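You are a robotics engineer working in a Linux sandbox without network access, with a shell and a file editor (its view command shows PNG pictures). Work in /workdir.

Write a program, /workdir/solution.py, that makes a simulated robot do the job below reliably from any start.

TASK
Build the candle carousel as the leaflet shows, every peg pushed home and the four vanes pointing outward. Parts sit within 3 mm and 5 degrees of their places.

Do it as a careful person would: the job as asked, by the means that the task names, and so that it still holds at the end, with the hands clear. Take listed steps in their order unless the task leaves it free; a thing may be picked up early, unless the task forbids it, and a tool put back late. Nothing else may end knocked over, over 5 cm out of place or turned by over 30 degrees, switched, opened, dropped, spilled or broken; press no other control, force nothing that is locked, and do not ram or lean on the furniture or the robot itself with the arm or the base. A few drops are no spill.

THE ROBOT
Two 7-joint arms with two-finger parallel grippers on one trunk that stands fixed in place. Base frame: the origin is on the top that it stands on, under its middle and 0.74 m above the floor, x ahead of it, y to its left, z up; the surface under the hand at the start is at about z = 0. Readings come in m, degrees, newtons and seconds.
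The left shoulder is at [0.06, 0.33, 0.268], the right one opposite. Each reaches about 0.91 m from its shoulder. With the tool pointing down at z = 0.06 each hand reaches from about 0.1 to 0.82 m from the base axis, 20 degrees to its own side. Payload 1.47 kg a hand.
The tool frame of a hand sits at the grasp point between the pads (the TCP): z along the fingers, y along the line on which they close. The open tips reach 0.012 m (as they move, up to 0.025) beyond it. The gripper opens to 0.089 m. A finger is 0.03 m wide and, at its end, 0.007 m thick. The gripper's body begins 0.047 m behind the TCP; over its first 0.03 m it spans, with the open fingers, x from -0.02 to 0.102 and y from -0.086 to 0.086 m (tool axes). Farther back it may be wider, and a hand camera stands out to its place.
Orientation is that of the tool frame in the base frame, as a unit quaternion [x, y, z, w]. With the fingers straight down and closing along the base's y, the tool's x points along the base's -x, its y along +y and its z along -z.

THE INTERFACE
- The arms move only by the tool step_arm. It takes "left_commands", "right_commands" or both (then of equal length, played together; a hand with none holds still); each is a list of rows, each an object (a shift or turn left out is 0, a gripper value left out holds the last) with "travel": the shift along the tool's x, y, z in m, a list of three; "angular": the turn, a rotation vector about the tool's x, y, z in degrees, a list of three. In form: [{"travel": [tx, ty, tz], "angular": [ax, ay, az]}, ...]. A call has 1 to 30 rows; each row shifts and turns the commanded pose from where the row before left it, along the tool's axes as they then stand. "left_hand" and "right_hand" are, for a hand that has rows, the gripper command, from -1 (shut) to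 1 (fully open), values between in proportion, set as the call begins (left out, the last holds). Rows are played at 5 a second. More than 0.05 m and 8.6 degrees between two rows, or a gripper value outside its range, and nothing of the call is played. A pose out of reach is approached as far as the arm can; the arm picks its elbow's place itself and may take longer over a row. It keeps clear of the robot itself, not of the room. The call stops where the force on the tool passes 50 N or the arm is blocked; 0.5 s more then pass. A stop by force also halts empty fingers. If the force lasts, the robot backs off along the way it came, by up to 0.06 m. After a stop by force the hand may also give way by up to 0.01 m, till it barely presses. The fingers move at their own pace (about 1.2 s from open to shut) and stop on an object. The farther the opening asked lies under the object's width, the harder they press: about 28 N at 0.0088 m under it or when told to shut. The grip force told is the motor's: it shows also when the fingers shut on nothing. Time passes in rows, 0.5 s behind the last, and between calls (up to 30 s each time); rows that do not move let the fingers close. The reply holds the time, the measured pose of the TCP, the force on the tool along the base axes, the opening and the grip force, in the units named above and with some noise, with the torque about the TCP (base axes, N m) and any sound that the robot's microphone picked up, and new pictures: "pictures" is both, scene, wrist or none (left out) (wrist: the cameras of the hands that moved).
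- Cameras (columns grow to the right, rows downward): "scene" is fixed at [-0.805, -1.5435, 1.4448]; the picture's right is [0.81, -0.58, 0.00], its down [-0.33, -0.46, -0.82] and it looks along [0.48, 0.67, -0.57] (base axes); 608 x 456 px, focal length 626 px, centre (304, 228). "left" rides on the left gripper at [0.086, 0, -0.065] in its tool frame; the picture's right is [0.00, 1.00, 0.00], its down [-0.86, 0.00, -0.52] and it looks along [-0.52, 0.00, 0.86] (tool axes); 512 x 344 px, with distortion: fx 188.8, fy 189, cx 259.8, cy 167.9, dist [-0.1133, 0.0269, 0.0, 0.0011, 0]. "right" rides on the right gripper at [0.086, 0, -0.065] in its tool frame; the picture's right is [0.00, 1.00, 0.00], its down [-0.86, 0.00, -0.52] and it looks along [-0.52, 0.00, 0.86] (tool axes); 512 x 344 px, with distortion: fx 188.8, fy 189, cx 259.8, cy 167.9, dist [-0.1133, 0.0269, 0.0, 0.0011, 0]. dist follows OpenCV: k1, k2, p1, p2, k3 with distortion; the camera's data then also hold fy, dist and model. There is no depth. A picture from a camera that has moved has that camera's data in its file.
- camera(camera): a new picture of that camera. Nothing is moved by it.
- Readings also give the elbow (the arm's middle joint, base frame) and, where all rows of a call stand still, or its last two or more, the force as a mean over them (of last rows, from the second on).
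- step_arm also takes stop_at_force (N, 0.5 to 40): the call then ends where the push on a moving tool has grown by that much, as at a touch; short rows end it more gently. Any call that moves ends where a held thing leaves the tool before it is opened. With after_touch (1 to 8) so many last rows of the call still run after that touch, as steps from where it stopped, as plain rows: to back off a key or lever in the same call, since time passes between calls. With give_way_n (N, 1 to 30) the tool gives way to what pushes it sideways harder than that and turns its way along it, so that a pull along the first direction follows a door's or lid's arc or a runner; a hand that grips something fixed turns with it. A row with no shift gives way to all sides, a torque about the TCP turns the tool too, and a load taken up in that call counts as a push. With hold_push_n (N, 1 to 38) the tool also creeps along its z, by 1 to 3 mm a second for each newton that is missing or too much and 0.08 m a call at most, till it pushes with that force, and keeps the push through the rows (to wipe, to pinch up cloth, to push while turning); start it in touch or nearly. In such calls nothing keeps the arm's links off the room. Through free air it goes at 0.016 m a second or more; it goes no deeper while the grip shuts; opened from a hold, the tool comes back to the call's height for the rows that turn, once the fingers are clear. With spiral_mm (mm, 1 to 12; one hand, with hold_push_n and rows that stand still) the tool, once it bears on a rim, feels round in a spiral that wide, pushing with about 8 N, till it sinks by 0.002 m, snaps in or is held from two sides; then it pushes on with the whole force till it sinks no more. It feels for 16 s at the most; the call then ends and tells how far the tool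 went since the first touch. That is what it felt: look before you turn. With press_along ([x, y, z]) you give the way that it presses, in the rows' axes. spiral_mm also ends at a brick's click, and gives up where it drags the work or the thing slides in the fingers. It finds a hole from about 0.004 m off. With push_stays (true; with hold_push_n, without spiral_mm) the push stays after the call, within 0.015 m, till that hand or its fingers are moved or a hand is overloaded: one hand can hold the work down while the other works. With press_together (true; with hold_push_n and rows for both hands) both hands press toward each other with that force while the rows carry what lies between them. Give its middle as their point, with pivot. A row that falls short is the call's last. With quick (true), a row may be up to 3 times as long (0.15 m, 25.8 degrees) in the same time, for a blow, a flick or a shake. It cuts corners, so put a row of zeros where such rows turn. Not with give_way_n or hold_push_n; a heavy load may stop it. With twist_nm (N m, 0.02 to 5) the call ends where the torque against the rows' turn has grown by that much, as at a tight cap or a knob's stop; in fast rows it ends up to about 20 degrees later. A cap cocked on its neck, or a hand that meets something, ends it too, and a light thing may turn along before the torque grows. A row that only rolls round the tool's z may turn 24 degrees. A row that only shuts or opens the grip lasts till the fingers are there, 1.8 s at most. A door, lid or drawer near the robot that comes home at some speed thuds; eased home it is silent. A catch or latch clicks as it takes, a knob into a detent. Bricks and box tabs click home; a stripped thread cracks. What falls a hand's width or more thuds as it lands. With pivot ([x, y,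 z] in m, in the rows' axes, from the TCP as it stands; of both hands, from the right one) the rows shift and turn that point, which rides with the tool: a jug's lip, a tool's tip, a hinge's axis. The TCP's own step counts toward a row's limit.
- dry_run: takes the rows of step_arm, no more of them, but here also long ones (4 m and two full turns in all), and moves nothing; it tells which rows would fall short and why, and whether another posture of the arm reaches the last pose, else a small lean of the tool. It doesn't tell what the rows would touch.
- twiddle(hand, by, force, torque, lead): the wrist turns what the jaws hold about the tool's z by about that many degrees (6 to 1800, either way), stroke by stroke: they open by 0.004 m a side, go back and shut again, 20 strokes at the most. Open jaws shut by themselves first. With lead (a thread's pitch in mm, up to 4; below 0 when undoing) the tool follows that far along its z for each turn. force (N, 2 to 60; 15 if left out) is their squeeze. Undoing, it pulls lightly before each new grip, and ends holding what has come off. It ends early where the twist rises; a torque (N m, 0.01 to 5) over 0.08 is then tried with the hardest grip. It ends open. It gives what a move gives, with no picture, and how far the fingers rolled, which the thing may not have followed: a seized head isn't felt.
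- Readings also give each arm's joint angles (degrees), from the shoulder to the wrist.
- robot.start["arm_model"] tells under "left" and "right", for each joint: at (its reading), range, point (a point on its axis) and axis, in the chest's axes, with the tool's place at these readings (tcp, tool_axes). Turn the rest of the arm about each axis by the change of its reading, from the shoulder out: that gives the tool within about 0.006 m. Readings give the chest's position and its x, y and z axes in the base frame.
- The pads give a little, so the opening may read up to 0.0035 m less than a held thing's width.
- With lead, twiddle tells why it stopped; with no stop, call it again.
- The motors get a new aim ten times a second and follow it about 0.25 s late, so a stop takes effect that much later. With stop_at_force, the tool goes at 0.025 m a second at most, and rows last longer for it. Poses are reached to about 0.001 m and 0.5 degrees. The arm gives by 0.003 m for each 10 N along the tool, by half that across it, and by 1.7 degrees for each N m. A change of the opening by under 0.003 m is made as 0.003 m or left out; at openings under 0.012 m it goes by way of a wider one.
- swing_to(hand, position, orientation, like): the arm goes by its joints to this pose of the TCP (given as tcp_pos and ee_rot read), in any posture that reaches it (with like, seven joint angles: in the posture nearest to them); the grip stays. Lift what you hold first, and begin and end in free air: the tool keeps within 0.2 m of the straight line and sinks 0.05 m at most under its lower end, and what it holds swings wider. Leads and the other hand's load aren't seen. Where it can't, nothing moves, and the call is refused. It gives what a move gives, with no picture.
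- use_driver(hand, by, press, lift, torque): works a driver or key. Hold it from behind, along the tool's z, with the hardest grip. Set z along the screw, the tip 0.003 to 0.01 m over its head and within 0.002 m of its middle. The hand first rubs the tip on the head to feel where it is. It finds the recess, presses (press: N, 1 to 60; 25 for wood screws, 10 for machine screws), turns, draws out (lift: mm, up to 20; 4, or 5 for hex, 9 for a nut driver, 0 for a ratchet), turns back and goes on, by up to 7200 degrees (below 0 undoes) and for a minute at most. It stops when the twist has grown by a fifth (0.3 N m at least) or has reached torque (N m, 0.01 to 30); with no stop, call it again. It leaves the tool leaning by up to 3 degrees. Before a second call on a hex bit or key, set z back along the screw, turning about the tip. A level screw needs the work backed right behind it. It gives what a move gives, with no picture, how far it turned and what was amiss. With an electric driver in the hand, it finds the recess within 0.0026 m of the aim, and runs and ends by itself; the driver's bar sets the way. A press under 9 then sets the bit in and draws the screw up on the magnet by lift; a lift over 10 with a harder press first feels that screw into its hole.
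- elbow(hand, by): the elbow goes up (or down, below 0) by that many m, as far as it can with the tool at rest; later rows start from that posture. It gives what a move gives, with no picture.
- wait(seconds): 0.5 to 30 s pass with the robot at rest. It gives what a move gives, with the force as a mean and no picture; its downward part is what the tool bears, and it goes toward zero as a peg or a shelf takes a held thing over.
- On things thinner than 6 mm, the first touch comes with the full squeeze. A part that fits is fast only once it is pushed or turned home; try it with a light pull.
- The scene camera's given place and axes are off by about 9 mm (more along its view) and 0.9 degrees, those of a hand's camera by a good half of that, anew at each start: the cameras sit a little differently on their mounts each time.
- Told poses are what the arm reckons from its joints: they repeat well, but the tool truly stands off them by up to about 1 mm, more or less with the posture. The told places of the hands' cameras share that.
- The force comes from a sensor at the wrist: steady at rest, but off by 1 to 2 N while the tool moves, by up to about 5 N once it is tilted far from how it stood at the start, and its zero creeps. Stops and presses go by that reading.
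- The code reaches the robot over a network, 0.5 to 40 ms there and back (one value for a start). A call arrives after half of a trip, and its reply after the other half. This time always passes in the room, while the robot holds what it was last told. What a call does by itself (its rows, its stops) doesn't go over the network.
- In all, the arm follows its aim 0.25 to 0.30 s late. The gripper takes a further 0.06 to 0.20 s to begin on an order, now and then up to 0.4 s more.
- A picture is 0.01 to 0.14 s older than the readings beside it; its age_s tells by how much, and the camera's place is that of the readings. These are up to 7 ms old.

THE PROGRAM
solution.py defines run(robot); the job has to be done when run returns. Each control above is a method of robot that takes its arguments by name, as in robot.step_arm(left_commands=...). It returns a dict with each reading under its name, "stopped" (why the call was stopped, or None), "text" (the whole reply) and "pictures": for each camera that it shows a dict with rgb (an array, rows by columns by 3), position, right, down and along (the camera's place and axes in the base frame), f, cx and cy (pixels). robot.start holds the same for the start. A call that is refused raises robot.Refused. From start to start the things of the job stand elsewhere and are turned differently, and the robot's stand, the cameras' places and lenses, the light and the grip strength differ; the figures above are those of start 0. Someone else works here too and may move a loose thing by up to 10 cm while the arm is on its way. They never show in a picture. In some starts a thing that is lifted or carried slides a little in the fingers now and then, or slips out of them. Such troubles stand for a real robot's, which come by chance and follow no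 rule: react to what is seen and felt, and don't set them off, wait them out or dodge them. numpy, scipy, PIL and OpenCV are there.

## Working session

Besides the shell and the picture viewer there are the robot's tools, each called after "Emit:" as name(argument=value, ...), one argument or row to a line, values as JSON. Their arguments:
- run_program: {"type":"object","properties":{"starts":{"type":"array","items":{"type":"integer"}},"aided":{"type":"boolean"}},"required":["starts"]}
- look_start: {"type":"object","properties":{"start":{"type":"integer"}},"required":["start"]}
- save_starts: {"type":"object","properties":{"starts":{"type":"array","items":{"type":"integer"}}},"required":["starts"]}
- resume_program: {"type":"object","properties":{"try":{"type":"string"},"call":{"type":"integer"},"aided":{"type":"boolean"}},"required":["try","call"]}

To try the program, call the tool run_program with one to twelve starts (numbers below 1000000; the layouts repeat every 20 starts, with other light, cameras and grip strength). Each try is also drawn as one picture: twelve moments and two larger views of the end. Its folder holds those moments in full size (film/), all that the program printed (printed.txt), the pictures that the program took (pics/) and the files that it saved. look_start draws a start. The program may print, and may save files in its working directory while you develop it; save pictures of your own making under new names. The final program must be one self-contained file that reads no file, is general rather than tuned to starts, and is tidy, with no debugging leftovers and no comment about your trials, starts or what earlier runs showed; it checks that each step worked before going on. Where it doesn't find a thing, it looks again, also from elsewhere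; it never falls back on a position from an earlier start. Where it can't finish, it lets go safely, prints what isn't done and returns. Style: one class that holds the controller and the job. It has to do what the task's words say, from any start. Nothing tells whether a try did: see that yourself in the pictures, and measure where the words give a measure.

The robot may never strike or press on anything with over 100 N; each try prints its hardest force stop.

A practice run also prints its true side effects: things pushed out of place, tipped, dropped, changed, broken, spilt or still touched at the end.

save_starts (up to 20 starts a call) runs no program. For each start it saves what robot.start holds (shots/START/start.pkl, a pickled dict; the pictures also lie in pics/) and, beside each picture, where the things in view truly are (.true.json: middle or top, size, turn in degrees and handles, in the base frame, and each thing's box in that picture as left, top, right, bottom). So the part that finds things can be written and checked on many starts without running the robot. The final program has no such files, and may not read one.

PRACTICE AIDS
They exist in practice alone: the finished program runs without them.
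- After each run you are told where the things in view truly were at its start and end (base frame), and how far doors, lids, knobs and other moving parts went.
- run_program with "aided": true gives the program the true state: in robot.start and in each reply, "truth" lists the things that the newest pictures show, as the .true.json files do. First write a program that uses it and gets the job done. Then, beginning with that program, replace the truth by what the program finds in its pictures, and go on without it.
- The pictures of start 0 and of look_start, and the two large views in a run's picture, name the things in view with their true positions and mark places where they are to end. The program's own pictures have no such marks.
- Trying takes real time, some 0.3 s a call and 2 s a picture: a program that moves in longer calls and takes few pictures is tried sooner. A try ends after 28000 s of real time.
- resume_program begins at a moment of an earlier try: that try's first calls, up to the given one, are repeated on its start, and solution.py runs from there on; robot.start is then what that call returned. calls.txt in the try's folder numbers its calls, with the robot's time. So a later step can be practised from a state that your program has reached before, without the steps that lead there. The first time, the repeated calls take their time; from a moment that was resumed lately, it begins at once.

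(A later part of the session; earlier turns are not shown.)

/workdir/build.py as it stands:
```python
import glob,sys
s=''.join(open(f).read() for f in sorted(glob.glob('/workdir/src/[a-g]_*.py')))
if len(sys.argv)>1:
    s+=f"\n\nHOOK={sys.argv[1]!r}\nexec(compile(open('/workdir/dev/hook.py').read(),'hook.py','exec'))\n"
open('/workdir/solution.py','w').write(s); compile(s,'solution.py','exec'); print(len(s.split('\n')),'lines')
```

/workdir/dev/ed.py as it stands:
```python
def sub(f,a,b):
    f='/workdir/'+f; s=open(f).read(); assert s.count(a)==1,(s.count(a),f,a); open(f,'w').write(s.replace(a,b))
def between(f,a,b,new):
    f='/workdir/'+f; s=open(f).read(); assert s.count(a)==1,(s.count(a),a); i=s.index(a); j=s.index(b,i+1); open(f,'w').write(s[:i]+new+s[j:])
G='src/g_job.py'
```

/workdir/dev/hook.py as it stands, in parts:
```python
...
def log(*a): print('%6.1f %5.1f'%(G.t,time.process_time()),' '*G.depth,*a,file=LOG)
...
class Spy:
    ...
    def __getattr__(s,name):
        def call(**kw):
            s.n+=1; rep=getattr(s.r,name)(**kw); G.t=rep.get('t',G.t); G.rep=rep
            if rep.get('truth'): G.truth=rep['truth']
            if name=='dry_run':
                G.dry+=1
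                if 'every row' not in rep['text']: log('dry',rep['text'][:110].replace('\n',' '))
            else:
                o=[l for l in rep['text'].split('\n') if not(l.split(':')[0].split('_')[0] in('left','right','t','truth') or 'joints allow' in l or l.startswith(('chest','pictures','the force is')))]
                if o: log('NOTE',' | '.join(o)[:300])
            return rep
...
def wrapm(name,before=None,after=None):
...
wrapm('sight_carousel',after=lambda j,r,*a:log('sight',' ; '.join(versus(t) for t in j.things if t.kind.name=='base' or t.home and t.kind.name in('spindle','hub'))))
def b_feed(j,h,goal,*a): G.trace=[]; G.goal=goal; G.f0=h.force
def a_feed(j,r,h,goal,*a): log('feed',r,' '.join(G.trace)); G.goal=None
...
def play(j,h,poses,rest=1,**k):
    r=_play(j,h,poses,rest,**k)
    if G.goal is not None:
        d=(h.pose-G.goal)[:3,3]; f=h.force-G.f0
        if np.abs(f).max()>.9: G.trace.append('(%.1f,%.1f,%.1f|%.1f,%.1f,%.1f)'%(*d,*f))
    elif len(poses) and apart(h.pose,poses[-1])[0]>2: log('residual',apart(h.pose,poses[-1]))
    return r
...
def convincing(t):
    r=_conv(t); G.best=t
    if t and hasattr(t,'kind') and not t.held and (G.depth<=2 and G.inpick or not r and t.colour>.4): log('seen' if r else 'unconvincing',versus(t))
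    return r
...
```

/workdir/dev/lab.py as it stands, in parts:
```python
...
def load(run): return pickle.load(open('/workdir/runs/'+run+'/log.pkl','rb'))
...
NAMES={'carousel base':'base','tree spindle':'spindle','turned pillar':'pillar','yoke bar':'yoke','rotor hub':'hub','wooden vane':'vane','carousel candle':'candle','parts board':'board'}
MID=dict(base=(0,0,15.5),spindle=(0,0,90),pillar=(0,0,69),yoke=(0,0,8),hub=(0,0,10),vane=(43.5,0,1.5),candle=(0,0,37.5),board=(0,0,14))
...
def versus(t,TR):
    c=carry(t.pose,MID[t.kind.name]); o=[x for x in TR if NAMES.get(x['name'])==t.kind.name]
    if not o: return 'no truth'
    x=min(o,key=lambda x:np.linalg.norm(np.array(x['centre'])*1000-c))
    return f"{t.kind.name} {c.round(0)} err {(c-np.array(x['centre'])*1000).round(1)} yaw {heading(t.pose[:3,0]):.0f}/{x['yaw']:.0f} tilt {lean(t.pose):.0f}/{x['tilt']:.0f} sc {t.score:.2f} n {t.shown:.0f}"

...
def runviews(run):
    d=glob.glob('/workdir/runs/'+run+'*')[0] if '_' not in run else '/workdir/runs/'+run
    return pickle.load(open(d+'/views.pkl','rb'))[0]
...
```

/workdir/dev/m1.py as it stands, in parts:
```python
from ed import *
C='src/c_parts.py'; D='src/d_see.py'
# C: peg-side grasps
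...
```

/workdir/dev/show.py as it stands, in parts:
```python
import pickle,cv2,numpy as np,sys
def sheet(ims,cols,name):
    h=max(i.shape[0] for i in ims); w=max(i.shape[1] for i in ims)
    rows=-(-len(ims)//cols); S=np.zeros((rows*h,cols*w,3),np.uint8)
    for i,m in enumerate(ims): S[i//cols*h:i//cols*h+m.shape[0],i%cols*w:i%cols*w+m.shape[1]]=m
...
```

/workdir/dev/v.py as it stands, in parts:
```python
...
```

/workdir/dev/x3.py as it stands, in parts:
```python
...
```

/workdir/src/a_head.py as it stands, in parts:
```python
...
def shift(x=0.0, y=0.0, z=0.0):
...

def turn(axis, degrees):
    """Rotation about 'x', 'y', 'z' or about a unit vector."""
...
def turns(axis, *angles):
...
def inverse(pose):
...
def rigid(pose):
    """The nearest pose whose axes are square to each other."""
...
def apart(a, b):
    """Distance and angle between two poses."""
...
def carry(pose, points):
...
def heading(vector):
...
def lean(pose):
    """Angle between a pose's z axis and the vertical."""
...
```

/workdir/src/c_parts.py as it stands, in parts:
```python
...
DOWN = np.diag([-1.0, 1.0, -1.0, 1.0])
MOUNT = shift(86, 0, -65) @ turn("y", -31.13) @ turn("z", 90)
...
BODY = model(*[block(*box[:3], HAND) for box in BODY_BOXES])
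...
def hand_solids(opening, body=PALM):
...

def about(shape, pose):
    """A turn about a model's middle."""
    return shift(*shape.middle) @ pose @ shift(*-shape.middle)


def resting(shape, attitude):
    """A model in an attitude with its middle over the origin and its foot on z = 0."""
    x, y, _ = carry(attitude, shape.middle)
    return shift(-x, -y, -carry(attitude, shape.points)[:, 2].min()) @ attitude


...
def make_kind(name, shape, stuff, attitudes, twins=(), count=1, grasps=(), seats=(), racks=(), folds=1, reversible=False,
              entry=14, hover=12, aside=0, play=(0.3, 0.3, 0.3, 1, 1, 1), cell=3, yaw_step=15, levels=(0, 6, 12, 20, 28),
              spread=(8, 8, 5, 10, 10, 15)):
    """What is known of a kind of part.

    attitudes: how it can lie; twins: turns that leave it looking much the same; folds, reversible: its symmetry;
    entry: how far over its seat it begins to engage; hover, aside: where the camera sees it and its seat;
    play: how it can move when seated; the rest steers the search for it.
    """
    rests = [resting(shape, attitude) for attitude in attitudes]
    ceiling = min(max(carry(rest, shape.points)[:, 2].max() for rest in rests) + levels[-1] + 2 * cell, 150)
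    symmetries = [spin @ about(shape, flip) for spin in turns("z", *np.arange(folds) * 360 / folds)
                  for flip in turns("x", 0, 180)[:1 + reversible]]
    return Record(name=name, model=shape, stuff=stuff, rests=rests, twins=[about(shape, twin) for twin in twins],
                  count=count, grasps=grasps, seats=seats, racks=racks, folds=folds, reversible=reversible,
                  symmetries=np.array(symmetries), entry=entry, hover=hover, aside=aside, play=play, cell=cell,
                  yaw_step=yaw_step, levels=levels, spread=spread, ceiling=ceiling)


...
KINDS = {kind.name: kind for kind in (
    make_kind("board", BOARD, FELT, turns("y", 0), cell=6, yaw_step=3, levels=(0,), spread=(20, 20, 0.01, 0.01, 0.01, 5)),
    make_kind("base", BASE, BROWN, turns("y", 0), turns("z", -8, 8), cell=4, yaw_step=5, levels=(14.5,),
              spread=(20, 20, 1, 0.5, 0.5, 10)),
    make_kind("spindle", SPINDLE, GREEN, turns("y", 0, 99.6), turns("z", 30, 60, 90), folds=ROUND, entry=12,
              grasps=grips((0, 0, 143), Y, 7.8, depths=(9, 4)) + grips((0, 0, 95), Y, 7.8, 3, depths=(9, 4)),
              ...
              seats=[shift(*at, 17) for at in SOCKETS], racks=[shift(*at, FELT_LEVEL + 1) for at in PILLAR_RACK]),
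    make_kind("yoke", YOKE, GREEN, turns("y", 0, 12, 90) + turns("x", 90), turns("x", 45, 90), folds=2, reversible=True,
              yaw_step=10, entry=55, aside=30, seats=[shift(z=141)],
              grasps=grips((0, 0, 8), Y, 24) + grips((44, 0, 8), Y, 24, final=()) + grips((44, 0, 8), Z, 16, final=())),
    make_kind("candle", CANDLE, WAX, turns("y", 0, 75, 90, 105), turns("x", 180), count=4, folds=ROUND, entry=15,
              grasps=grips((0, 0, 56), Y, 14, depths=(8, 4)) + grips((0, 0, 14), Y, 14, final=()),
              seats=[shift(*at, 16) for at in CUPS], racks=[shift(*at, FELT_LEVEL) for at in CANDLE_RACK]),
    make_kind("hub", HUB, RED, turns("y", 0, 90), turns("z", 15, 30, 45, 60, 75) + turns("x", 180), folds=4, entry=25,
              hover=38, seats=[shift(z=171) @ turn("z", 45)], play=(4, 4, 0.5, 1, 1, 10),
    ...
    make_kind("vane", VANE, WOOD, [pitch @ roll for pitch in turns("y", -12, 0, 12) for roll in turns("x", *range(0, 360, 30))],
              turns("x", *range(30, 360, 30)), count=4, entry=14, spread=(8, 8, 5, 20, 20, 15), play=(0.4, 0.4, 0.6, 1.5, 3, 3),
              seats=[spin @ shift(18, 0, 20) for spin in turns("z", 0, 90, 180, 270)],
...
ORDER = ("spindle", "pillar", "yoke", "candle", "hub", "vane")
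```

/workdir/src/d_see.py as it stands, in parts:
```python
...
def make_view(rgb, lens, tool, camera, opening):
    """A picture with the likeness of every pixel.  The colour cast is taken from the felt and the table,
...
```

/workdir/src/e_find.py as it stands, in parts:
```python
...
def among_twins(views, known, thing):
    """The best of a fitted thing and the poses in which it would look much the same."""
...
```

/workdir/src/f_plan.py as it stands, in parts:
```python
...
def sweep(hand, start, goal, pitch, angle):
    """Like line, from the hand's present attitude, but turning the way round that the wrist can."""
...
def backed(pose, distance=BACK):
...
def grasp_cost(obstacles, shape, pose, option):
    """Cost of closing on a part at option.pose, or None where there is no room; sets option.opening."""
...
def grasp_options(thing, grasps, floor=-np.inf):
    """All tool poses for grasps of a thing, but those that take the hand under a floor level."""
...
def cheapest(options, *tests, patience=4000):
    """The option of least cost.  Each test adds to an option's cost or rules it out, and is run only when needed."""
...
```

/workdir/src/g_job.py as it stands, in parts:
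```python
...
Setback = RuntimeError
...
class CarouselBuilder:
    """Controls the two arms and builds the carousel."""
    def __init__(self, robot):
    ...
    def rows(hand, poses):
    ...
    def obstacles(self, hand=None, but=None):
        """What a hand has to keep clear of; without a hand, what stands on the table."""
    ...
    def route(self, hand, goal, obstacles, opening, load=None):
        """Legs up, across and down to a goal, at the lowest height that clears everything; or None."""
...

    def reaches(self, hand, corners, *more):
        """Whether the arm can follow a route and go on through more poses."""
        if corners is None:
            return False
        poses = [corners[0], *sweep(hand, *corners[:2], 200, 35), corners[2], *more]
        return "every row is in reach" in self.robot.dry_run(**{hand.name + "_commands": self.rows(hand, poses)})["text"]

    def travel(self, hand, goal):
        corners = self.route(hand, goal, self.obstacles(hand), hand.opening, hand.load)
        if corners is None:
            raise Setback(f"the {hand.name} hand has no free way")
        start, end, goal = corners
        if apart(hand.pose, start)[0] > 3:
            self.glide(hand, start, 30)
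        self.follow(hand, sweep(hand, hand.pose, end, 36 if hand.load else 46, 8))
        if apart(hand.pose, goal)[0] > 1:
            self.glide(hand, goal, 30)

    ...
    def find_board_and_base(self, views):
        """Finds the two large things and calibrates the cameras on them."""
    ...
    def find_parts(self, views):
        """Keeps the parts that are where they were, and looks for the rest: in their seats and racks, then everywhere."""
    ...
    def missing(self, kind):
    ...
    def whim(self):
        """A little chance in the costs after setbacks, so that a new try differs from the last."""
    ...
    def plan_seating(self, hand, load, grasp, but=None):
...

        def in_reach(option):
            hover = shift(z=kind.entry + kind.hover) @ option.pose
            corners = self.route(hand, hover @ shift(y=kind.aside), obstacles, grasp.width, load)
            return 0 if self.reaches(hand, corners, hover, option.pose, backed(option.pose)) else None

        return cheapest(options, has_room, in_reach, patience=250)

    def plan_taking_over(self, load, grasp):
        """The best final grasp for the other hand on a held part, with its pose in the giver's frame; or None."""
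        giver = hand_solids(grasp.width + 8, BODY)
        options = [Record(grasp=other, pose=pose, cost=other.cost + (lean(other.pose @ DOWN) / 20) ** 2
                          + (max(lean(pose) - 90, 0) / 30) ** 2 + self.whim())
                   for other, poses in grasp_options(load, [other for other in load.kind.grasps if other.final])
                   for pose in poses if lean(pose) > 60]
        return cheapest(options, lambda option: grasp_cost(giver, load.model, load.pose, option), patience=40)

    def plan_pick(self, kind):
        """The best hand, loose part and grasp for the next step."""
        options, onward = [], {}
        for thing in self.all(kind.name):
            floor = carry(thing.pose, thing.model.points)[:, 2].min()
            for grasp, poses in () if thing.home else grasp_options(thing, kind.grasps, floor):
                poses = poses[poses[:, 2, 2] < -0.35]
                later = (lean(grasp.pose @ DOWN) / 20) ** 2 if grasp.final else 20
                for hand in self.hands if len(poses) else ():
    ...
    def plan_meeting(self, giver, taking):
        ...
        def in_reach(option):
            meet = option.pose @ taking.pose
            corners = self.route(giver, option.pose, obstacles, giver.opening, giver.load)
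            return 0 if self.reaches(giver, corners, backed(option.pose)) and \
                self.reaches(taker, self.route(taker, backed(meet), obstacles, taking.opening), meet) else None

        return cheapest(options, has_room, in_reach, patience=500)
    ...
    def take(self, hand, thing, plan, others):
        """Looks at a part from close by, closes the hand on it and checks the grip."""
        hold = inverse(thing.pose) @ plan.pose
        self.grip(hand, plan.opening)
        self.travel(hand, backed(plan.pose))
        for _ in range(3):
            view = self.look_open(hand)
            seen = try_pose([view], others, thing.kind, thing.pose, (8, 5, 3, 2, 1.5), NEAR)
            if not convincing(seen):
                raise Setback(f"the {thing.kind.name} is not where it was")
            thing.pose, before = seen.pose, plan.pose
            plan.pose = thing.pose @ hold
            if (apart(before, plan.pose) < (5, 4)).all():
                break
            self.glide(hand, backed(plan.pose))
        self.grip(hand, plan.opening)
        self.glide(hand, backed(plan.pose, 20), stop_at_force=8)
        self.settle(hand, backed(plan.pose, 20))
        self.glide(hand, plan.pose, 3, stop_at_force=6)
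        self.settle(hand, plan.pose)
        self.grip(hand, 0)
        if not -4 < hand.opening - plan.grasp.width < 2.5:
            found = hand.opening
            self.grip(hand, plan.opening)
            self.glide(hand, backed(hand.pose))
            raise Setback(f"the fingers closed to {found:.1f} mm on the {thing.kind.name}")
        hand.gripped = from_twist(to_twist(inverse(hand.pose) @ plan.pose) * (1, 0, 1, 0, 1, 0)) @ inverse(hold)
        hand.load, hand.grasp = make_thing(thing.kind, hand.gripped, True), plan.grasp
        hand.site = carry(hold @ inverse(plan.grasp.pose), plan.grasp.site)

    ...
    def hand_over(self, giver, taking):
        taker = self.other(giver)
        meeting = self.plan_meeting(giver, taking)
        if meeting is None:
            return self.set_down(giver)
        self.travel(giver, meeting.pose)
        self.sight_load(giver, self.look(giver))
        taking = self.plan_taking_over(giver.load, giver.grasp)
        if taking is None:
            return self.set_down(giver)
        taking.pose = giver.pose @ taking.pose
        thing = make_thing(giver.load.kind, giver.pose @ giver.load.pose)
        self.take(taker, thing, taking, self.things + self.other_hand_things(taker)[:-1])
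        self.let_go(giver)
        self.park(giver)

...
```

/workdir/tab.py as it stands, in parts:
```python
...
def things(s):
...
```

```bash
cd /workdir/dev && cat > s3.py <<'EOF'
# the job's first survey, offline
from lab import *
import lab
def survey_views(run):
    j=CarouselBuilder.__new__(CarouselBuilder); j.note=lambda r:None; CarouselBuilder.__init__(j,Record(start=None)); views=[]
    if os.path.exists(f'/workdir/runs/{run}/log.pkl'):
        L=load(run)[:8]
        for p in L:
            T=shift(*1000*np.array(p['position'])); T[:3,:3]=np.array([p['right'],p['down'],p['along']]).T
            v=make_view(p['rgb'],(p['f'],p['fy'],p['cx'],p['cy'],*p['dist']),rigid(T)@inverse(MOUNT),j.hands[p['cam']=='right'],89); v.rgb=p['rgb']; views.append(v)
    else:
        L=runviews(run)[:8]
        for d in L:
            rgb=cv2.imdecode(d['png'],1); v=make_view(rgb,d['lens'],d['tool'],j.hands[d['hand']],d['opening']); v.rgb=rgb; views.append(v)
    return j,views,[x for d in L for x in d['truth'] or [] if 'centre' in x]
if __name__=='__main__':
  verbose=sys.argv[1]=='-v'
  for run in sys.argv[1+verbose:]:
    j,views,TR=survey_views(run); t0=time.time()
    j.find_board_and_base(views); t1=time.time()
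    if verbose:
        _tp=lab.try_pose
        def tp(*a,**k):
            t=_tp(*a,**k); print('%.1f'%(time.time()-t1),'g',heading(a[3][:3,0]).round(),lean(a[3]).round(),versus(t,TR),'c %.2f m %.0f'%(t.colour,t.merit)); return t
        lab.try_pose=tp
    j.find_parts(views)
    print('==',run,'t %.0f %.0f'%(t1-t0,time.time()-t1),'missing',[n for n in ORDER if j.missing(KINDS[n])],'min sc %.2f c %.2f'%(min(t.score for t in j.things),min(t.colour for t in j.things[1:])),flush=True)
    for t in j.things[1:]:
        c=carry(t.pose,MID[t.kind.name]); e=min([np.linalg.norm(c-1000*np.array(x['centre'])) for x in TR if NAMES.get(x['name'])==t.kind.name] or [99])
        if e>3.5 or t.score<.55 or t.kind.name=='vane' and lean(t.pose)>5: print('   ',versus(t,TR),'c %.2f'%t.colour,flush=True)
EOF
(timeout 560 python3 s3.py 016_start7 016_start10 016_start3 012_start100 012_start103 012_start104 012_start106 > /tmp/a.txt 2>&1 &) ; timeout 560 python3 s3.py 012_start108 012_start109 012_start112 012_start113 012_start114 012_start117 013_start1 > /tmp/b.txt 2>&1; sleep 20; cat /tmp/a.txt /tmp/b.txt | cut -c1-150
```

```text
== 016_start7 t 7 27 missing [] min sc 0.60 c 0.78
    vane [ 201. -210.   15.] err [-0.5 -0.3  0.4] yaw -63/-63 tilt 13/15 sc 0.84 n 276 c 0.91
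== 016_start10 t 6 18 missing [] min sc 0.69 c 0.75
    vane [ 204. -172.   15.] err [ 0.8 -0.3  0.4] yaw -60/-60 tilt 13/15 sc 0.86 n 294 c 0.92
== 016_start3 t 6 18 missing [] min sc 0.63 c 0.76
    vane [ 161. -241.   15.] err [-0.8 -0.9  0. ] yaw -40/-40 tilt 13/15 sc 0.79 n 317 c 0.87
== 012_start100 t 6 16 missing [] min sc 0.59 c 0.77
    vane [  54. -197.   12.] err [-1.1 -1.2  0.4] yaw 22/22 tilt 74/77 sc 0.71 n 252 c 0.89
== 012_start103 t 6 17 missing [] min sc 0.69 c 0.78
    vane [ 161. -240.   16.] err [-0.9 -0.   0.8] yaw -40/-40 tilt 15/15 sc 0.78 n 346 c 0.88
== 012_start104 t 6 25 missing [] min sc 0.52 c 0.73
    pillar [365. 239.  82.] err [-0.  -0.6  0.2] yaw -0/-90 tilt 0/0 sc 0.52 n 214 c 0.94
    vane [ 339. -121.   24.] err [ 0.2 -1.  -0.1] yaw -174/-174 tilt 74/77 sc 0.84 n 335 c 0.88
    vane [ 161. -207.   17.] err [-1.4 -1.2  0.1] yaw 171/171 tilt 76/77 sc 0.65 n 295 c 0.76
== 012_start106 t 7 17 missing [] min sc 0.62 c 0.72
    vane [ 127. -230.   13.] err [-1.   1.   0.4] yaw -130/-130 tilt 37/37 sc 0.77 n 326 c 0.91
== 012_start108 t 7 27 missing [] min sc 0.68 c 0.77
    vane [ 228. -257.   18.] err [ 1.1 -2.1  0.2] yaw -171/-171 tilt 28/29 sc 0.81 n 370 c 0.86
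== 012_start109 t 6 24 missing [] min sc 0.66 c 0.73
    vane [ 158. -198.    7.] err [ 0.9 -0.1  0.1] yaw -105/-105 tilt 32/33 sc 0.80 n 341 c 0.89
== 012_start112 t 7 31 missing [] min sc 0.59 c 0.74
    vane [ 324. -115.   24.] err [-0.3 -0.1 -0. ] yaw -180/-180 tilt 74/77 sc 0.86 n 377 c 0.88
    vane [ 178. -246.   17.] err [-2.3 -0.7 -0.7] yaw 139/139 tilt 80/83 sc 0.65 n 296 c 0.74
== 012_start113 t 6 31 missing [] min sc 0.57 c 0.77
    vane [ 269. -133.   25.] err [0.  1.1 0.5] yaw -161/-161 tilt 6/6 sc 0.78 n 318 c 0.91
    vane [ 216. -229.   17.] err [-0.4  0.7  0.2] yaw -156/-156 tilt 26/26 sc 0.80 n 345 c 0.87
== 012_start114 t 6 23 missing [] min sc 0.67 c 0.77
    vane [ 262. -139.   23.] err [-1.1 -1.2 -0.7] yaw -12/-12 tilt 73/77 sc 0.86 n 379 c 0.87
    vane [ 188. -234.   24.] err [-1.4 -1.1  0.2] yaw -19/-19 tilt 6/6 sc 0.74 n 291 c 0.86
== 012_start117 t 7 31 missing [] min sc 0.61 c 0.75
    vane [ 417. -233.   33.] err [ 2.  -1.8  9.4] yaw 84/83 tilt 174/7 sc 0.61 n 266 c 0.90
    vane [ 185. -285.   25.] err [ 0.4 -2.1  0.9] yaw 119/121 tilt 74/77 sc 0.67 n 263 c 0.78
Traceback (most recent call last):
  File "/workdir/dev/s3.py", line 19, in <module>
    j,views,TR=survey_views(run); t0=time.time()
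               ~~~~~~~~~~~~^^^^^
  File "/workdir/dev/s3.py", line 12, in survey_views
    L=runviews(run)[:8]
      ~~~~~~~~^^^^^
  File "/workdir/dev/lab.py", line 50, in runviews
    return pickle.load(open(d+'/views.pkl','rb'))[0]
                       ~~~~^^^^^^^^^^^^^^^^^^^^^
FileNotFoundError: [Errno 2] No such file or directory: '/workdir/runs/013_start1/views.pkl'
```

```bash
cd /workdir && grep -h " dry " runs/01[4-7]*/log.txt | grep -v plan | sed -e 's/^.*dry //' | sed -e 's/[0-9]\+/N/g' | sort | uniq -c | sort -rn | head -20; grep -h "NOTE" runs/01[4-7]*/log.txt | sed -e 's/^.*NOTE //' | sed -e 's/-\?[0-9.]\+/N/g' | sort | uniq -c | sort -rn | head
```

```text
    139 left hand would fall short: row N, N, N, N, N (row N: the arm would meet the other arm; short by N.N m and N
    128 left hand would fall short: row N, N (row N: the arm would meet the other arm; short by N.N m and N.N degree
     36 left hand would fall short: row N, N, N (row N: the arm would meet the other arm; short by N.N m and N.N deg
     33 left hand would fall short: row N (row N: the arm would meet the other arm; short by N.N m and N.N degrees; 
     28 left hand would fall short: row N, N, N, N, N (row N: the arm would meet the other arm; short by N.N m and 
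     14 left hand would fall short: row N, N, N, N, N (row N: the arm would meet the other arm; short by N.N m and
     14 left hand would fall short: row N, N, N, N (row N: the arm would meet the other arm; short by N.N m and N.N 
     14 left hand would fall short: row N, N (row N: the arm would meet the other arm; short by N.N m and N.N degre
     12 left hand would fall short: row N, N (row N: the arm would meet the other arm; short by N.N m and N.N degrees
      8 left hand would fall short: row N, N, N, N, N (row N: the arm would meet the other arm; short by N.N m and N.
      4 left hand would fall short: row N, N, N (row N: the arm would meet the other arm; short by N.N m and N.N degr
      4 left hand would fall short: row N, N, N (row N: the arm would meet the other arm; short by N.N m and N.N de
      4 left hand would fall short: row N (row N: the arm would meet the other arm; short by N.N m and N.N degrees;
      2 left hand would fall short: row N (row N: the arm would meet the other arm; short by N.N m and N.N degrees; a
```

```bash
cd /workdir/dev && cat > m4.py <<'EOF'
from ed import *
C='src/c_parts.py'
between(C,'def about(','def resting(','''def about(height, poses):
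    """Turns about a point on the z axis."""
    return [shift(z=height) @ pose @ shift(z=-height) for pose in poses]


''')
sub(C,'''[spin @ about(shape, flip) for spin in turns("z", *np.arange(folds) * 360 / folds)
                  for flip in turns("x", 0, 180)[:1 + reversible]]''','''[spin @ flip for spin in turns("z", *np.arange(folds) * 360 / folds)
                  for flip in about(shape.middle[2], turns("x", 0, 180))[:1 + reversible]]''')
sub(C,'twins=[about(shape, twin) for twin in twins],','twins=list(twins),')
sub(C,'turns("x", 90), turns("x", 45, 90), folds=2','turns("x", 90), about(8, turns("x", 45, 90)), folds=2')
sub(C,'turns("y", 0, 75, 90, 105), turns("x", 180), count=4','turns("y", 0, 75, 90, 105), about(37.5, turns("x", 180)), count=4')
sub(C,'turns("z", 15, 30, 45, 60, 75) + turns("x", 180), folds=4','about(10, turns("z", 15, 30, 45, 60, 75) + turns("x", 180)), folds=4')
sub(C,'              turns("x", *range(30, 360, 30)), count=4','              about(5.7, turns("x", *range(30, 360, 30))), count=4')
between(G,'    def reaches(','    def travel(','''    def reaches(self, hand, corners, *more, alone=False):
        """Whether the arm can follow a route and go on through more poses; alone, if the other arm made way."""
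        if corners is None:
            return False
        poses = [corners[0], *sweep(hand, *corners[:2], 200, 35), corners[2], *more]
        text = self.robot.dry_run(**{hand.name + "_commands": self.rows(hand, poses)})["text"]
        return "every row is in reach" in text or alone and "the other arm" in text

''')
between(G,'    def plan_taking_over(','    def plan_pick(','''    def plan_taking_over(self, load, grasp, *tests):
        """The best final grasp for the other hand on a held part, with its pose in the giver's frame; or None."""
        giver = hand_solids(grasp.width + 8, BODY)
        options = [Record(grasp=other, pose=pose, cost=other.cost + (lean(other.pose @ DOWN) / 20) ** 2
                          + (max(lean(pose) - 90, 0) / 30) ** 2 + self.whim())
                   for other, poses in grasp_options(load, [other for other in load.kind.grasps if other.final])
                   for pose in poses if lean(pose) > 60]
        return cheapest(options, lambda option: grasp_cost(giver, load.model, load.pose, option), *tests,
                        patience=300 if tests else 40)

''')
sub(G,'''                self.reaches(taker, self.route(taker, backed(meet), obstacles, taking.opening), meet) else None
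''','''                self.reaches(taker, self.route(taker, backed(meet), obstacles, taking.opening), meet, alone=True) else None
''')
sub(G,'''        taking = self.plan_taking_over(giver.load, giver.grasp)
        if taking is None:
''','''
        def in_reach(option):
            meet = giver.pose @ option.pose
            return 0 if self.reaches(taker, self.route(taker, backed(meet), self.obstacles(taker), option.opening), meet) else None

        taking = self.plan_taking_over(giver.load, giver.grasp, in_reach)
        if taking is None:
''')
sub(G,'''            if not convincing(seen):
                raise Setback(f"the {thing.kind.name} is not where it was")
            thing.pose, before = seen.pose, plan.pose
''','''            twin = among_twins([view], others, seen)
            if convincing(twin) and twin.score > seen.score + 0.08 and apart(twin.pose, thing.pose)[1] > 12:
                thing.pose = twin.pose
                raise Setback(f"the {thing.kind.name} lies otherwise than it seemed")
            if not convincing(seen):
                raise Setback(f"the {thing.kind.name} is not where it was")
            thing.pose, before = seen.pose, plan.pose
''')
sub('dev/hook.py',"rep['text'][:110]","rep['text'][:230]")
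sub('dev/hook.py',"""        d=(h.pose-G.goal)[:3,3]; f=h.force-G.f0
        if np.abs(f).max()>.9: G.trace.append('(%.1f,%.1f,%.1f|%.1f,%.1f,%.1f)'%(*d,*f))""","""        d=carry(h.pose,G.tip)-carry(G.goal,G.tip); f=h.force-G.f0; R=turn('z',-heading(G.goal[:3,0])); d=carry(R,d); f=carry(R,f)
        if np.abs(f).max()>.9: G.trace.append('(%.1f,%.1f,%.1f|%.1f,%.1f,%.1f)'%(*d,*f))""")
sub('dev/hook.py',"def b_feed(j,h,goal,*a): G.trace=[]; G.goal=goal; G.f0=h.force","""def b_feed(j,h,goal,*a): G.trace=[]; G.goal=goal; G.f0=h.force; G.tip=np.zeros(3)
def b_settle(j,h,goal,tip=np.zeros(3)): G.tip=tip; G.n0=j.robot.n
def a_settle(j,r,h,goal,*a):
    if G.goal is not None: G.trace.append('[%d:%.1f,%.1f]'%(j.robot.n-G.n0,*carry(turn('z',-heading(G.goal[:3,0])),carry(h.pose,G.tip)-carry(G.goal,G.tip))[:2]))
wrapm('settle',b_settle,a_settle)""")
EOF
python3 m4.py; timeout 200 python3 s3.py 012_start117 | cut -c1-150; cd ..; python3 build.py most=3
```

```text
== 012_start117 t 7 31 missing [] min sc 0.61 c 0.75
    vane [ 185. -285.   25.] err [ 0.4 -2.1  0.9] yaw 119/121 tilt 74/77 sc 0.67 n 263 c 0.78
1560 lines
```

Emit:
run_program(
  starts=[1,5,7],
  aided=true,
)

```text
start 1: the program ran to its end; ended at 773 s after 492 calls; force stops 0; side effects: none; picture: runs/020_start1/film.png
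truly, at the start (base frame, m): carousel base middle [0.234, -0.039, 0.028], turned 107.0 degrees; tree spindle middle [0.32, 0.115, 0.102], turned -90.0 degrees; turned pillar middle [0.315, 0.19, 0.082], turned -90.0 degrees; turned pillar middle [0.315, 0.245, 0.082], turned -90.0 degrees; yoke bar middle [0.395, 0.165, 0.02], turned -90.0 degrees; rotor hub middle [0.402, -0.067, 0.022], turned 7.0 degrees; wooden vane middle [0.173, -0.248, 0.024], turned 111.0 degrees; wooden vane middle [0.275, -0.253, 0.028], turned -90.0 degrees; wooden vane middle [0.335, -0.253, 0.028], turned -90.0 degrees; wooden vane middle [0.395, -0.253, 0.028], turned -90.0 degrees; carousel candle middle [0.23, 0.115, 0.05], turned -90.0 degrees; carousel candle middle [0.23, 0.16, 0.05], turned -90.0 degrees; carousel candle middle [0.23, 0.205, 0.05], turned -90.0 degrees; carousel candle middle [0.23, 0.25, 0.05], turned -90.0 degrees; yellow t-shirt middle [0.574, 0.136, 0.035], its own corners (two of the hem, then the upper outer ends) [[0.598, 0.076, 0.001], [0.551, 0.127, 0.001], [0.585, 0.242, 0.001], [0.613, 0.16, 0.001]], the middle of its top edge [0.595, 0.152, 0.077], 17% lying open; leaflet middle [0.55, -0.225, 0.133], turned -90.0 degrees
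truly, at the end (base frame, m): carousel base middle [0.234, -0.039, 0.028], turned 107.0 degrees; tree spindle middle [0.234, -0.039, 0.118], turned -118.0 degrees; turned pillar middle [0.249, -0.087, 0.098], turned -87.0 degrees; turned pillar middle [0.22, 0.009, 0.098], turned 17.0 degrees; yoke bar middle [0.235, -0.039, 0.161], turned -73.0 degrees; rotor hub middle [0.402, -0.067, 0.022], turned 7.0 degrees; wooden vane middle [0.173, -0.248, 0.024], turned 111.0 degrees; wooden vane middle [0.275, -0.253, 0.027], turned -90.0 degrees; wooden vane middle [0.335, -0.253, 0.027], turned -90.0 degrees; wooden vane middle [0.395, -0.253, 0.027], turned -90.0 degrees; carousel candle middle [0.23, 0.115, 0.05], turned -90.0 degrees; carousel candle middle [0.297, -0.066, 0.066], turned -150.0 degrees; carousel candle middle [0.197, -0.096, 0.066], turned 47.0 degrees; carousel candle middle [0.271, 0.018, 0.066], turned -133.0 degrees
Setback: the left hand has no free way.
Setback: no candle is in sight that a hand can take.
Setback: no candle is in sight that a hand can take.
Not done: candle, hub, vane.

start 5: the program ran to its end; ended at 1290 s after 915 calls; force stops 0; side effects: none; picture: runs/020_start5/film.png
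truly, at the start (base frame, m): carousel base middle [0.325, 0.025, 0.028], turned -90.0 degrees; tree spindle middle [0.37, 0.165, 0.102], turned -90.0 degrees; turned pillar middle [0.365, 0.24, 0.082], turned -90.0 degrees; turned pillar middle [0.365, 0.295, 0.082], turned -90.0 degrees; yoke bar middle [0.445, 0.215, 0.02], turned -90.0 degrees; rotor hub middle [0.44, -0.09, 0.022], turned -90.0 degrees; wooden vane middle [0.134, -0.174, 0.011], turned 141.0 degrees; wooden vane middle [0.325, -0.203, 0.028], turned -90.0 degrees; wooden vane middle [0.385, -0.203, 0.028], turned -90.0 degrees; wooden vane middle [0.445, -0.203, 0.028], turned -90.0 degrees; carousel candle middle [0.28, 0.165, 0.05], turned -90.0 degrees; carousel candle middle [0.28, 0.21, 0.05], turned -90.0 degrees; carousel candle middle [0.28, 0.255, 0.05], turned -90.0 degrees; carousel candle middle [0.28, 0.3, 0.05], turned -90.0 degrees; leaflet middle [0.6, -0.175, 0.133], turned -90.0 degrees; parts board middle [0.34, 0.025, 0.014], turned -90.0 degrees
truly, at the end (base frame, m): carousel base middle [0.325, 0.025, 0.028], turned -90.0 degrees; tree spindle middle [0.325, 0.025, 0.118], turned -119.0 degrees; turned pillar middle [0.325, 0.075, 0.098], turned 46.0 degrees; turned pillar middle [0.325, -0.025, 0.098], turned -166.0 degrees; yoke bar middle [0.325, 0.024, 0.161], turned -90.0 degrees; rotor hub middle [0.325, 0.025, 0.193], turned 134.0 degrees; wooden vane middle [0.368, 0.068, 0.203], turned 44.0 degrees; wooden vane middle [0.282, -0.018, 0.203], turned -136.0 degrees; wooden vane middle [0.368, -0.018, 0.203], turned -46.0 degrees; wooden vane middle [0.282, 0.068, 0.203], turned 134.0 degrees; carousel candle middle [0.377, -0.019, 0.066], turned -135.0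 degrees; carousel candle middle [0.377, 0.068, 0.066], turned -150.0 degrees; carousel candle middle [0.273, 0.068, 0.066], turned 30.0 degrees; carousel candle middle [0.273, -0.019, 0.066], turned 30.0 degrees
The carousel is built.

start 7: the program ran to its end; ended at 1011 s after 673 calls; force stops 0; side effects: carousel vane is still touched; picture: runs/020_start7/film.png
truly, at the start (base frame, m): carousel base middle [0.276, 0.013, 0.028], turned -35.0 degrees; tree spindle middle [0.345, 0.183, 0.102], turned -97.0 degrees; turned pillar middle [0.365, 0.24, 0.082], turned -90.0 degrees; turned pillar middle [0.365, 0.295, 0.082], turned -90.0 degrees; yoke bar middle [0.431, 0.244, 0.02], turned 78.0 degrees; rotor hub middle [0.44, -0.09, 0.022], turned -90.0 degrees; wooden vane middle [0.202, -0.21, 0.015], turned -63.0 degrees; wooden vane middle [0.325, -0.203, 0.028], turned -90.0 degrees; wooden vane middle [0.385, -0.203, 0.028], turned -90.0 degrees; wooden vane middle [0.445, -0.203, 0.028], turned -90.0 degrees; carousel candle middle [0.28, 0.165, 0.05], turned -90.0 degrees; carousel candle middle [0.28, 0.21, 0.05], turned -90.0 degrees; carousel candle middle [0.28, 0.255, 0.05], turned -90.0 degrees; carousel candle middle [0.28, 0.3, 0.05], turned -90.0 degrees; leaflet middle [0.6, -0.175, 0.133], turned -90.0 degrees; parts board middle [0.34, 0.025, 0.014], turned -90.0 degrees
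truly, at the end (base frame, m): carousel base middle [0.276, 0.013, 0.028], turned -35.0 degrees; tree spindle middle [0.276, 0.013, 0.118], turned -126.0 degrees; turned pillar middle [0.235, 0.041, 0.098], turned 130.0 degrees; turned pillar middle [0.317, -0.016, 0.098], turned -98.0 degrees; yoke bar middle [0.276, 0.013, 0.161], turned 145.0 degrees; rotor hub middle [0.276, 0.012, 0.193], turned -168.0 degrees; wooden vane middle [0.202, -0.21, 0.015], turned -63.0 degrees; wooden vane middle [0.205, -0.472, 0.382], turned -130.0 degrees; wooden vane middle [0.288, -0.048, 0.202], turned -78.0 degrees; wooden vane middle [0.216, 0.0, 0.202], turned -168.0 degrees; carousel candle middle [0.211, -0.005, 0.066], turned -156.0 degrees; carousel candle middle [0.27, 0.08, 0.066], turned 40.0 degrees; carousel candle middle [0.342, 0.03, 0.066], turned 22.0 degrees; carousel candle middle [0.282, -0.055, 0.066], turned 174.0 degrees
Setback: no vane is in sight that a hand can take.
Setback: no vane is in sight that a hand can take.
Setback: the vane is not seen in the fingers.
Not done: vane.
```

```bash
cd /workdir; for r in runs/020_*; do echo $r; cat $r/printed.txt; tail -1 $r/log.txt; done
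```

```text
runs/020_start1
Setback: the left hand has no free way.
Setback: no candle is in sight that a hand can take.
Setback: no candle is in sight that a hand can take.
Not done: candle, hub, vane.
 753.9 165.6  end calls 492 views 52
runs/020_start5
The carousel is built.
1290.2 128.1  end calls 915 views 74
runs/020_start7
Setback: no vane is in sight that a hand can take.
Setback: no vane is in sight that a hand can take.
Setback: the vane is not seen in the fingers.
Not done: vane.
1010.6 115.2  end calls 673 views 71
```

```bash
cd /workdir && cat > dev/lg.sh <<'EOF'
#!/bin/bash
# lg.sh RUN [from_t] [to_t] [width] [exclude]
awk -v a=${2:-0} -v b=${3:-99999} '$1>=a && $1<=b' /workdir/runs/$1/log.txt | grep -Ev "${5:-XXXX}" | sed -E -e 's/ +/ /g' -e 's/\[ /[/g' | cut -c1-${4:-220}
EOF
dev/lg.sh 020_start5 730 1300 330 " look | sight | dry |        "; ls -l --time-style=full-iso runs/020_*/log.txt runs/020_*/solution.py | cut -c30-
```

```text
 732.4 102.2 feed True [6:-0.2,-0.0]
 748.4 102.2 feed True [5:-0.1,-0.2] (-0.1,-0.4,10.7|0.4,0.1,1.7) (0.0,-0.3,8.6|0.3,0.0,3.0) (-0.0,0.1,8.0|0.5,-0.3,4.2) (0.2,0.1,7.9|0.6,-0.2,2.7)
 754.3 102.8 seated hub [327 24 194] yaw -45 tilt 0.3 err [1.6 -0.7 1.5] true 136/0.0 sc 0.88 n 216 c 0.93
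 754.3 102.8 == pick vane call 528
 786.0 103.6 took w 12.0 F [-0.7 0.1 -0.3]
 789.5 103.6 == deliver right call 553
 790.3 103.8 load vane [327 -203 90] yaw -90 tilt 6.9 err [1.1 0.1 2.6] true -90/6.0 sc 0.76 n 31 c 0.91 moved [0.1 -0.1 -2.4 0.1 1.2 -0.0]
 790.3 103.8 seat [306 4 229] yaw -135 tilt 1 cost 11.1
 796.4 104.1 load vane [284 -18 233] yaw -135 tilt 0.3 err [1.9 -0.2 2.7] true -135/2.0 sc 0.67 n 29 c 0.90 moved [-0.0 0.1 -0.0 -0.0 -0.1 0.1]
 823.7 104.6 feed True [3:-0.1,0.0] (-0.1,0.2,14.6|-0.4,-0.1,2.7) [3:0.5,-0.0] (0.3,0.1,0.7|-0.0,-0.2,1.3) (0.6,0.1,0.7|-0.2,-0.3,2.8) (1.1,0.2,0.7|-0.3,-0.2,4.4) (1.4,0.2,0.6|-0.4,-0.2,2.9)
 829.5 105.2 seated vane [283 -20 203] yaw -135 tilt 3.5 err [1.3 -1.4 1.1] true -135/3.0 sc 0.66 n 85 c 0.88
 829.5 105.2 == pick vane call 586
 853.5 105.9 took w 12.0 F [-0.2 0.1 -0.4]
 857.0 105.9 == deliver right call 605
 857.8 106.2 load vane [387 -203 89] yaw -90 tilt 6.6 err [1.6 -0.0 1.3] true -90/6.0 sc 0.74 n 31 c 0.94 moved [0.2 0.2 -2.1 -0.2 1.1 0.3]
 857.8 106.2 seat [347 3 229] yaw -45 tilt 1 cost 10.3
 864.0 106.5 load vane [371 -21 232] yaw -45 tilt 0.5 err [0.9 0.8 1.6] true -45/0.0 sc 0.61 n 35 c 0.94 moved [-0.0 0.0 -0.0 -0.0 0.0 0.0]
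 882.1 107.0 feed True [2:0.1,-0.1] (-0.0,-0.6,0.7|-0.3,-0.2,2.7) (0.2,-0.9,0.6|-0.5,-0.0,4.8) (-0.5,-1.0,0.5|-0.2,-0.1,2.9)
 888.0 107.7 seated vane [371 -19 203] yaw -44 tilt 3.4 err [1.7 0.2 0.9] true -44/3.0 sc 0.82 n 93 c 0.93
 888.0 107.7 == pick vane call 630
 893.2 107.7 residual [2.5 0.3]
 911.4 108.3 took w 12.0 F [-0.1 0.0 -0.6]
 914.7 108.3 == deliver right call 646
 915.5 108.6 load vane [447 -203 90] yaw -90 tilt 7.4 err [1.7 1.0 2.6] true -90/6.0 sc 0.73 n 32 c 0.93 moved [0.2 0.2 -2.5 -0.1 1.9 0.2]
 915.5 108.6 seat [306 43 228] yaw 137 tilt 2 cost 14.6
 923.9 108.9 load vane [285 67 232] yaw 136 tilt 0.7 err [1.8 -0.9 2.8] true 137/2.0 sc 0.69 n 29 c 0.96 moved [-0.0 0.0 -0.0 -0.0 0.0 0.0]
 986.3 109.6 feed False [6:-0.0,0.1] (-0.1,0.2,15.2|-0.3,0.1,2.0) [6:0.5,0.1] (0.5,0.4,15.5|-0.5,0.2,1.6) [6:-0.5,-0.0] (-0.5,-0.0,15.4|-0.3,-0.4,1.5) [8:-0.1,0.5] (-0.4,0.7,15.2|-0.4,0.1,1.9) [1:-0.4,0.7] (-0.5,1.1,15.5|-0.3,-0.1,2.3) [6:-0.2,-0.6] (-0.1,-0.2,15.3|-0.0,0.3,2.1) [2:0.3,-0.6] (0.3,-0.7,15.6|-0.1,0.3,1.1) (0.3,-0.
 989.4 109.9 load vane [282 67 232] yaw 136 tilt 0.7 err [1.7 -1.2 2.3] true 136/2.0 sc 0.69 n 32 c 0.96 moved [-0.0 -0.0 -0.0 0.0 -0.0 -0.0]
1085.6 110.7 feed False (0.0,0.5,15.7|-0.3,0.1,1.2) (-0.0,0.4,15.7|-0.2,0.1,1.1) [3:0.1,-0.1] (0.0,0.0,15.6|-0.5,0.3,2.5) [2:1.1,0.1] (1.0,0.4,15.9|-0.5,0.3,2.8) [5:-1.2,-0.0] (-1.5,0.0,16.0|-0.3,0.6,2.2) [3:0.9,0.6] (1.0,0.8,15.9|-0.3,0.4,2.3) [8:-1.0,0.2] (-0.9,0.2,15.9|-0.4,0.1,2.8) [2:-1.1,-0.5] (-0.9,-0.2,15.7|-0.2,0.7,2.2)
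1088.7 111.0 load vane [282 67 232] yaw 135 tilt 0.6 err [2.3 -1.3 2.1] true 135/2.0 sc 0.68 n 31 c 0.96 moved [0.0 0.0 0.0 -0.0 -0.0 0.0]
1115.0 111.6 feed True (-0.0,0.3,15.9|-0.1,0.3,1.1) (0.1,-0.0,15.9|-0.1,0.1,1.0) [2:0.1,-0.0] (-0.1,0.2,15.8|-0.3,0.3,2.8) [4:1.8,0.1] (1.3,0.6,2.1|0.1,0.4,1.3) (1.3,0.7,2.1|0.0,0.4,2.6) (1.1,1.2,2.0|0.0,0.1,4.4) (1.0,0.5,2.0|0.3,0.5,2.6)
1120.8 112.4 seated vane [283 68 203] yaw 134 tilt 2.9 err [0.6 0.5 -0.1] true 134/3.0 sc 0.80 n 91 c 0.95
1120.8 112.4 == pick vane call 822
1150.8 113.5 took w 7.3 F [0.2 -0.6 -1.0]
1154.3 113.5 == deliver right call 842
1155.1 113.8 load vane [135 -177 73] yaw 142 tilt 170.3 err [1.1 -0.9 0.8] true 141/168.0 sc 0.80 n 162 c 0.93 moved [0.0 0.7 -0.6 0.2 -2.2 -0.0]
1155.1 113.9 meeting ('[330 0 330] yaw -92 tilt 76', '[320 55 343] yaw -180 tilt 76', 'cost 29.3 4.5')
1163.8 114.3 load vane [287 30 337] yaw -180 tilt 76.1 err [1.1 -0.6 -0.3] true -179/73.0 sc 0.75 n 130 c 0.97 moved [-0.1 0.1 -0.1 -0.1 0.0 0.0]
1181.3 114.8 took w 12.0 F [0.5 0.6 -0.7]
1189.6 114.8 == deliver left call 863
1190.3 115.0 load vane [286 30 338] yaw -180 tilt 75.3 err [0.1 -1.6 -0.0] true -180/74.0 sc 0.76 n 43 c 0.97 moved [-0.3 -0.2 -0.7 0.1 -0.2 0.0]
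1190.3 115.1 seat [346 44 230] yaw 45 tilt 0 cost 4.7
1198.9 115.4 load vane [370 67 232] yaw 44 tilt 0.6 err [2.2 -0.4 -0.6] true 44/1.0 sc 0.80 n 42 c 0.97 moved [0.0 0.2 -0.0 -0.1 -0.0 0.1]
1221.8 116.0 feed True [4:0.0,-0.1] (0.3,-0.7,-1.3|-0.5,0.1,1.0) (0.2,-0.5,-1.4|-0.7,0.0,2.2) (0.0,0.3,-1.3|-0.6,-0.1,3.8) (0.0,0.3,-1.3|-0.6,-0.1,3.9)
1228.3 116.9 seated vane [370 67 202] yaw 44 tilt 3.0 err [2.0 -1.3 -0.9] true 44/3.0 sc 0.85 n 100 c 0.95
1230.3 116.9 survey
1272.8 128.0 mounts [4.9 -0.9 -7.2 0.3 -0.5 -0.5] [0.7 -2.8 -12.1 0.2 0.0 0.5]
1272.8 128.0 board [342 24 14] yaw 0 tilt 0.0 err [1.6 -1.3 0.0] true -90/0.0 sc 0.84 n 6389 c -1.00 
1272.8 128.0 base [326 23 29] yaw -89 tilt 0.3 err [1.3 -1.5 1.3] true -90/0.0 sc 0.64 n 1628 c 0.79 
1272.8 128.0 spindle [326 24 119] yaw -120 tilt 0.3 err [1.2 -1.2 1.2] true -119/0.0 sc 0.75 n 507 c 0.85 HOME
1272.8 128.0 pillar [326 74 100] yaw 136 tilt 0.5 err [1.2 -1.2 1.7] true 46/0.0 sc 0.72 n 172 c 0.93 HOME
1272.8 128.0 pillar [326 -27 100] yaw -74 tilt 0.0 err [1.2 -1.9 1.5] true -166/0.0 sc 0.72 n 181 c 0.95 HOME
1272.8 128.0 yoke [327 23 162] yaw -90 tilt 1.0 err [1.6 -0.7 0.8] true -90/0.0 sc 0.67 n 435 c 0.95 HOME
1272.8 128.0 candle [274 -20 67] yaw 121 tilt 0.1 err [1.1 -1.0 1.2] true 30/0.0 sc 0.68 n 115 c 0.87 HOME
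1272.8 128.0 candle [274 67 68] yaw 121 tilt 0.1 err [1.2 -0.6 1.6] true 30/0.0 sc 0.87 n 132 c 0.88 HOME
1272.8 128.0 candle [379 67 68] yaw -59 tilt 0.2 err [1.5 -1.2 1.6] true -150/0.0 sc 0.81 n 61 c 0.83 HOME
1272.8 128.0 candle [379 -20 67] yaw -44 tilt 0.5 err [1.8 -1.0 1.3] true -135/0.0 sc 0.86 n 64 c 0.88 HOME
1272.8 128.0 hub [326 24 194] yaw -49 tilt 0.9 err [0.6 -1.0 0.9] true 134/0.0 sc 0.54 n 229 c 0.93 HOME
1272.8 128.0 vane [283 -19 204] yaw -135 tilt 2.3 err [1.4 -0.5 0.9] true -136/2.0 sc 0.73 n 638 c 0.88 HOME
1272.8 128.0 vane [369 -19 204] yaw -45 tilt 2.5 err [0.6 -1.2 1.4] true -46/2.0 sc 0.76 n 466 c 0.93 HOME
1272.8 128.0 vane [284 67 204] yaw 135 tilt 3.0 err [1.8 -1.2 0.9] true 134/3.0 sc 0.56 n 583 c 0.95 HOME
1272.8 128.0 vane [369 66 204] yaw 44 tilt 2.6 err [0.8 -1.6 0.6] true 44/3.0 sc 0.67 n 348 c 0.95 HOME
1290.2 128.1 end calls 915 views 74
7 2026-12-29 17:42:32.884426492 +0000 runs/020_start1/log.txt
9 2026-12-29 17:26:28.748558120 +0000 runs/020_start1/solution.py
4 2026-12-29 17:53:19.417733367 +0000 runs/020_start5/log.txt
9 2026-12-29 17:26:29.923661600 +0000 runs/020_start5/solution.py
5 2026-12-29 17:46:16.244804820 +0000 runs/020_start7/log.txt
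9 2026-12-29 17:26:30.085051650 +0000 runs/020_start7/solution.py
```

```bash
cd /workdir && dev/lg.sh 020_start5 888 925 200 "dry" | grep -E "look|seen"; cd dev; timeout 100 python3 v.py 020_start5 53:170,60,350,230 55:200,110,320,230+
```

```text
 888.0 107.0 look 52 right [345 3 289] yaw -44 tilt 1
 903.4 108.0 look 53 right [447 -174 115] yaw -90 tilt 2
 915.5 108.4 look 54 right [446 -173 116] yaw -90 tilt 6
 923.9 108.7 look 55 right [309 44 254] yaw 137 tilt 2
```

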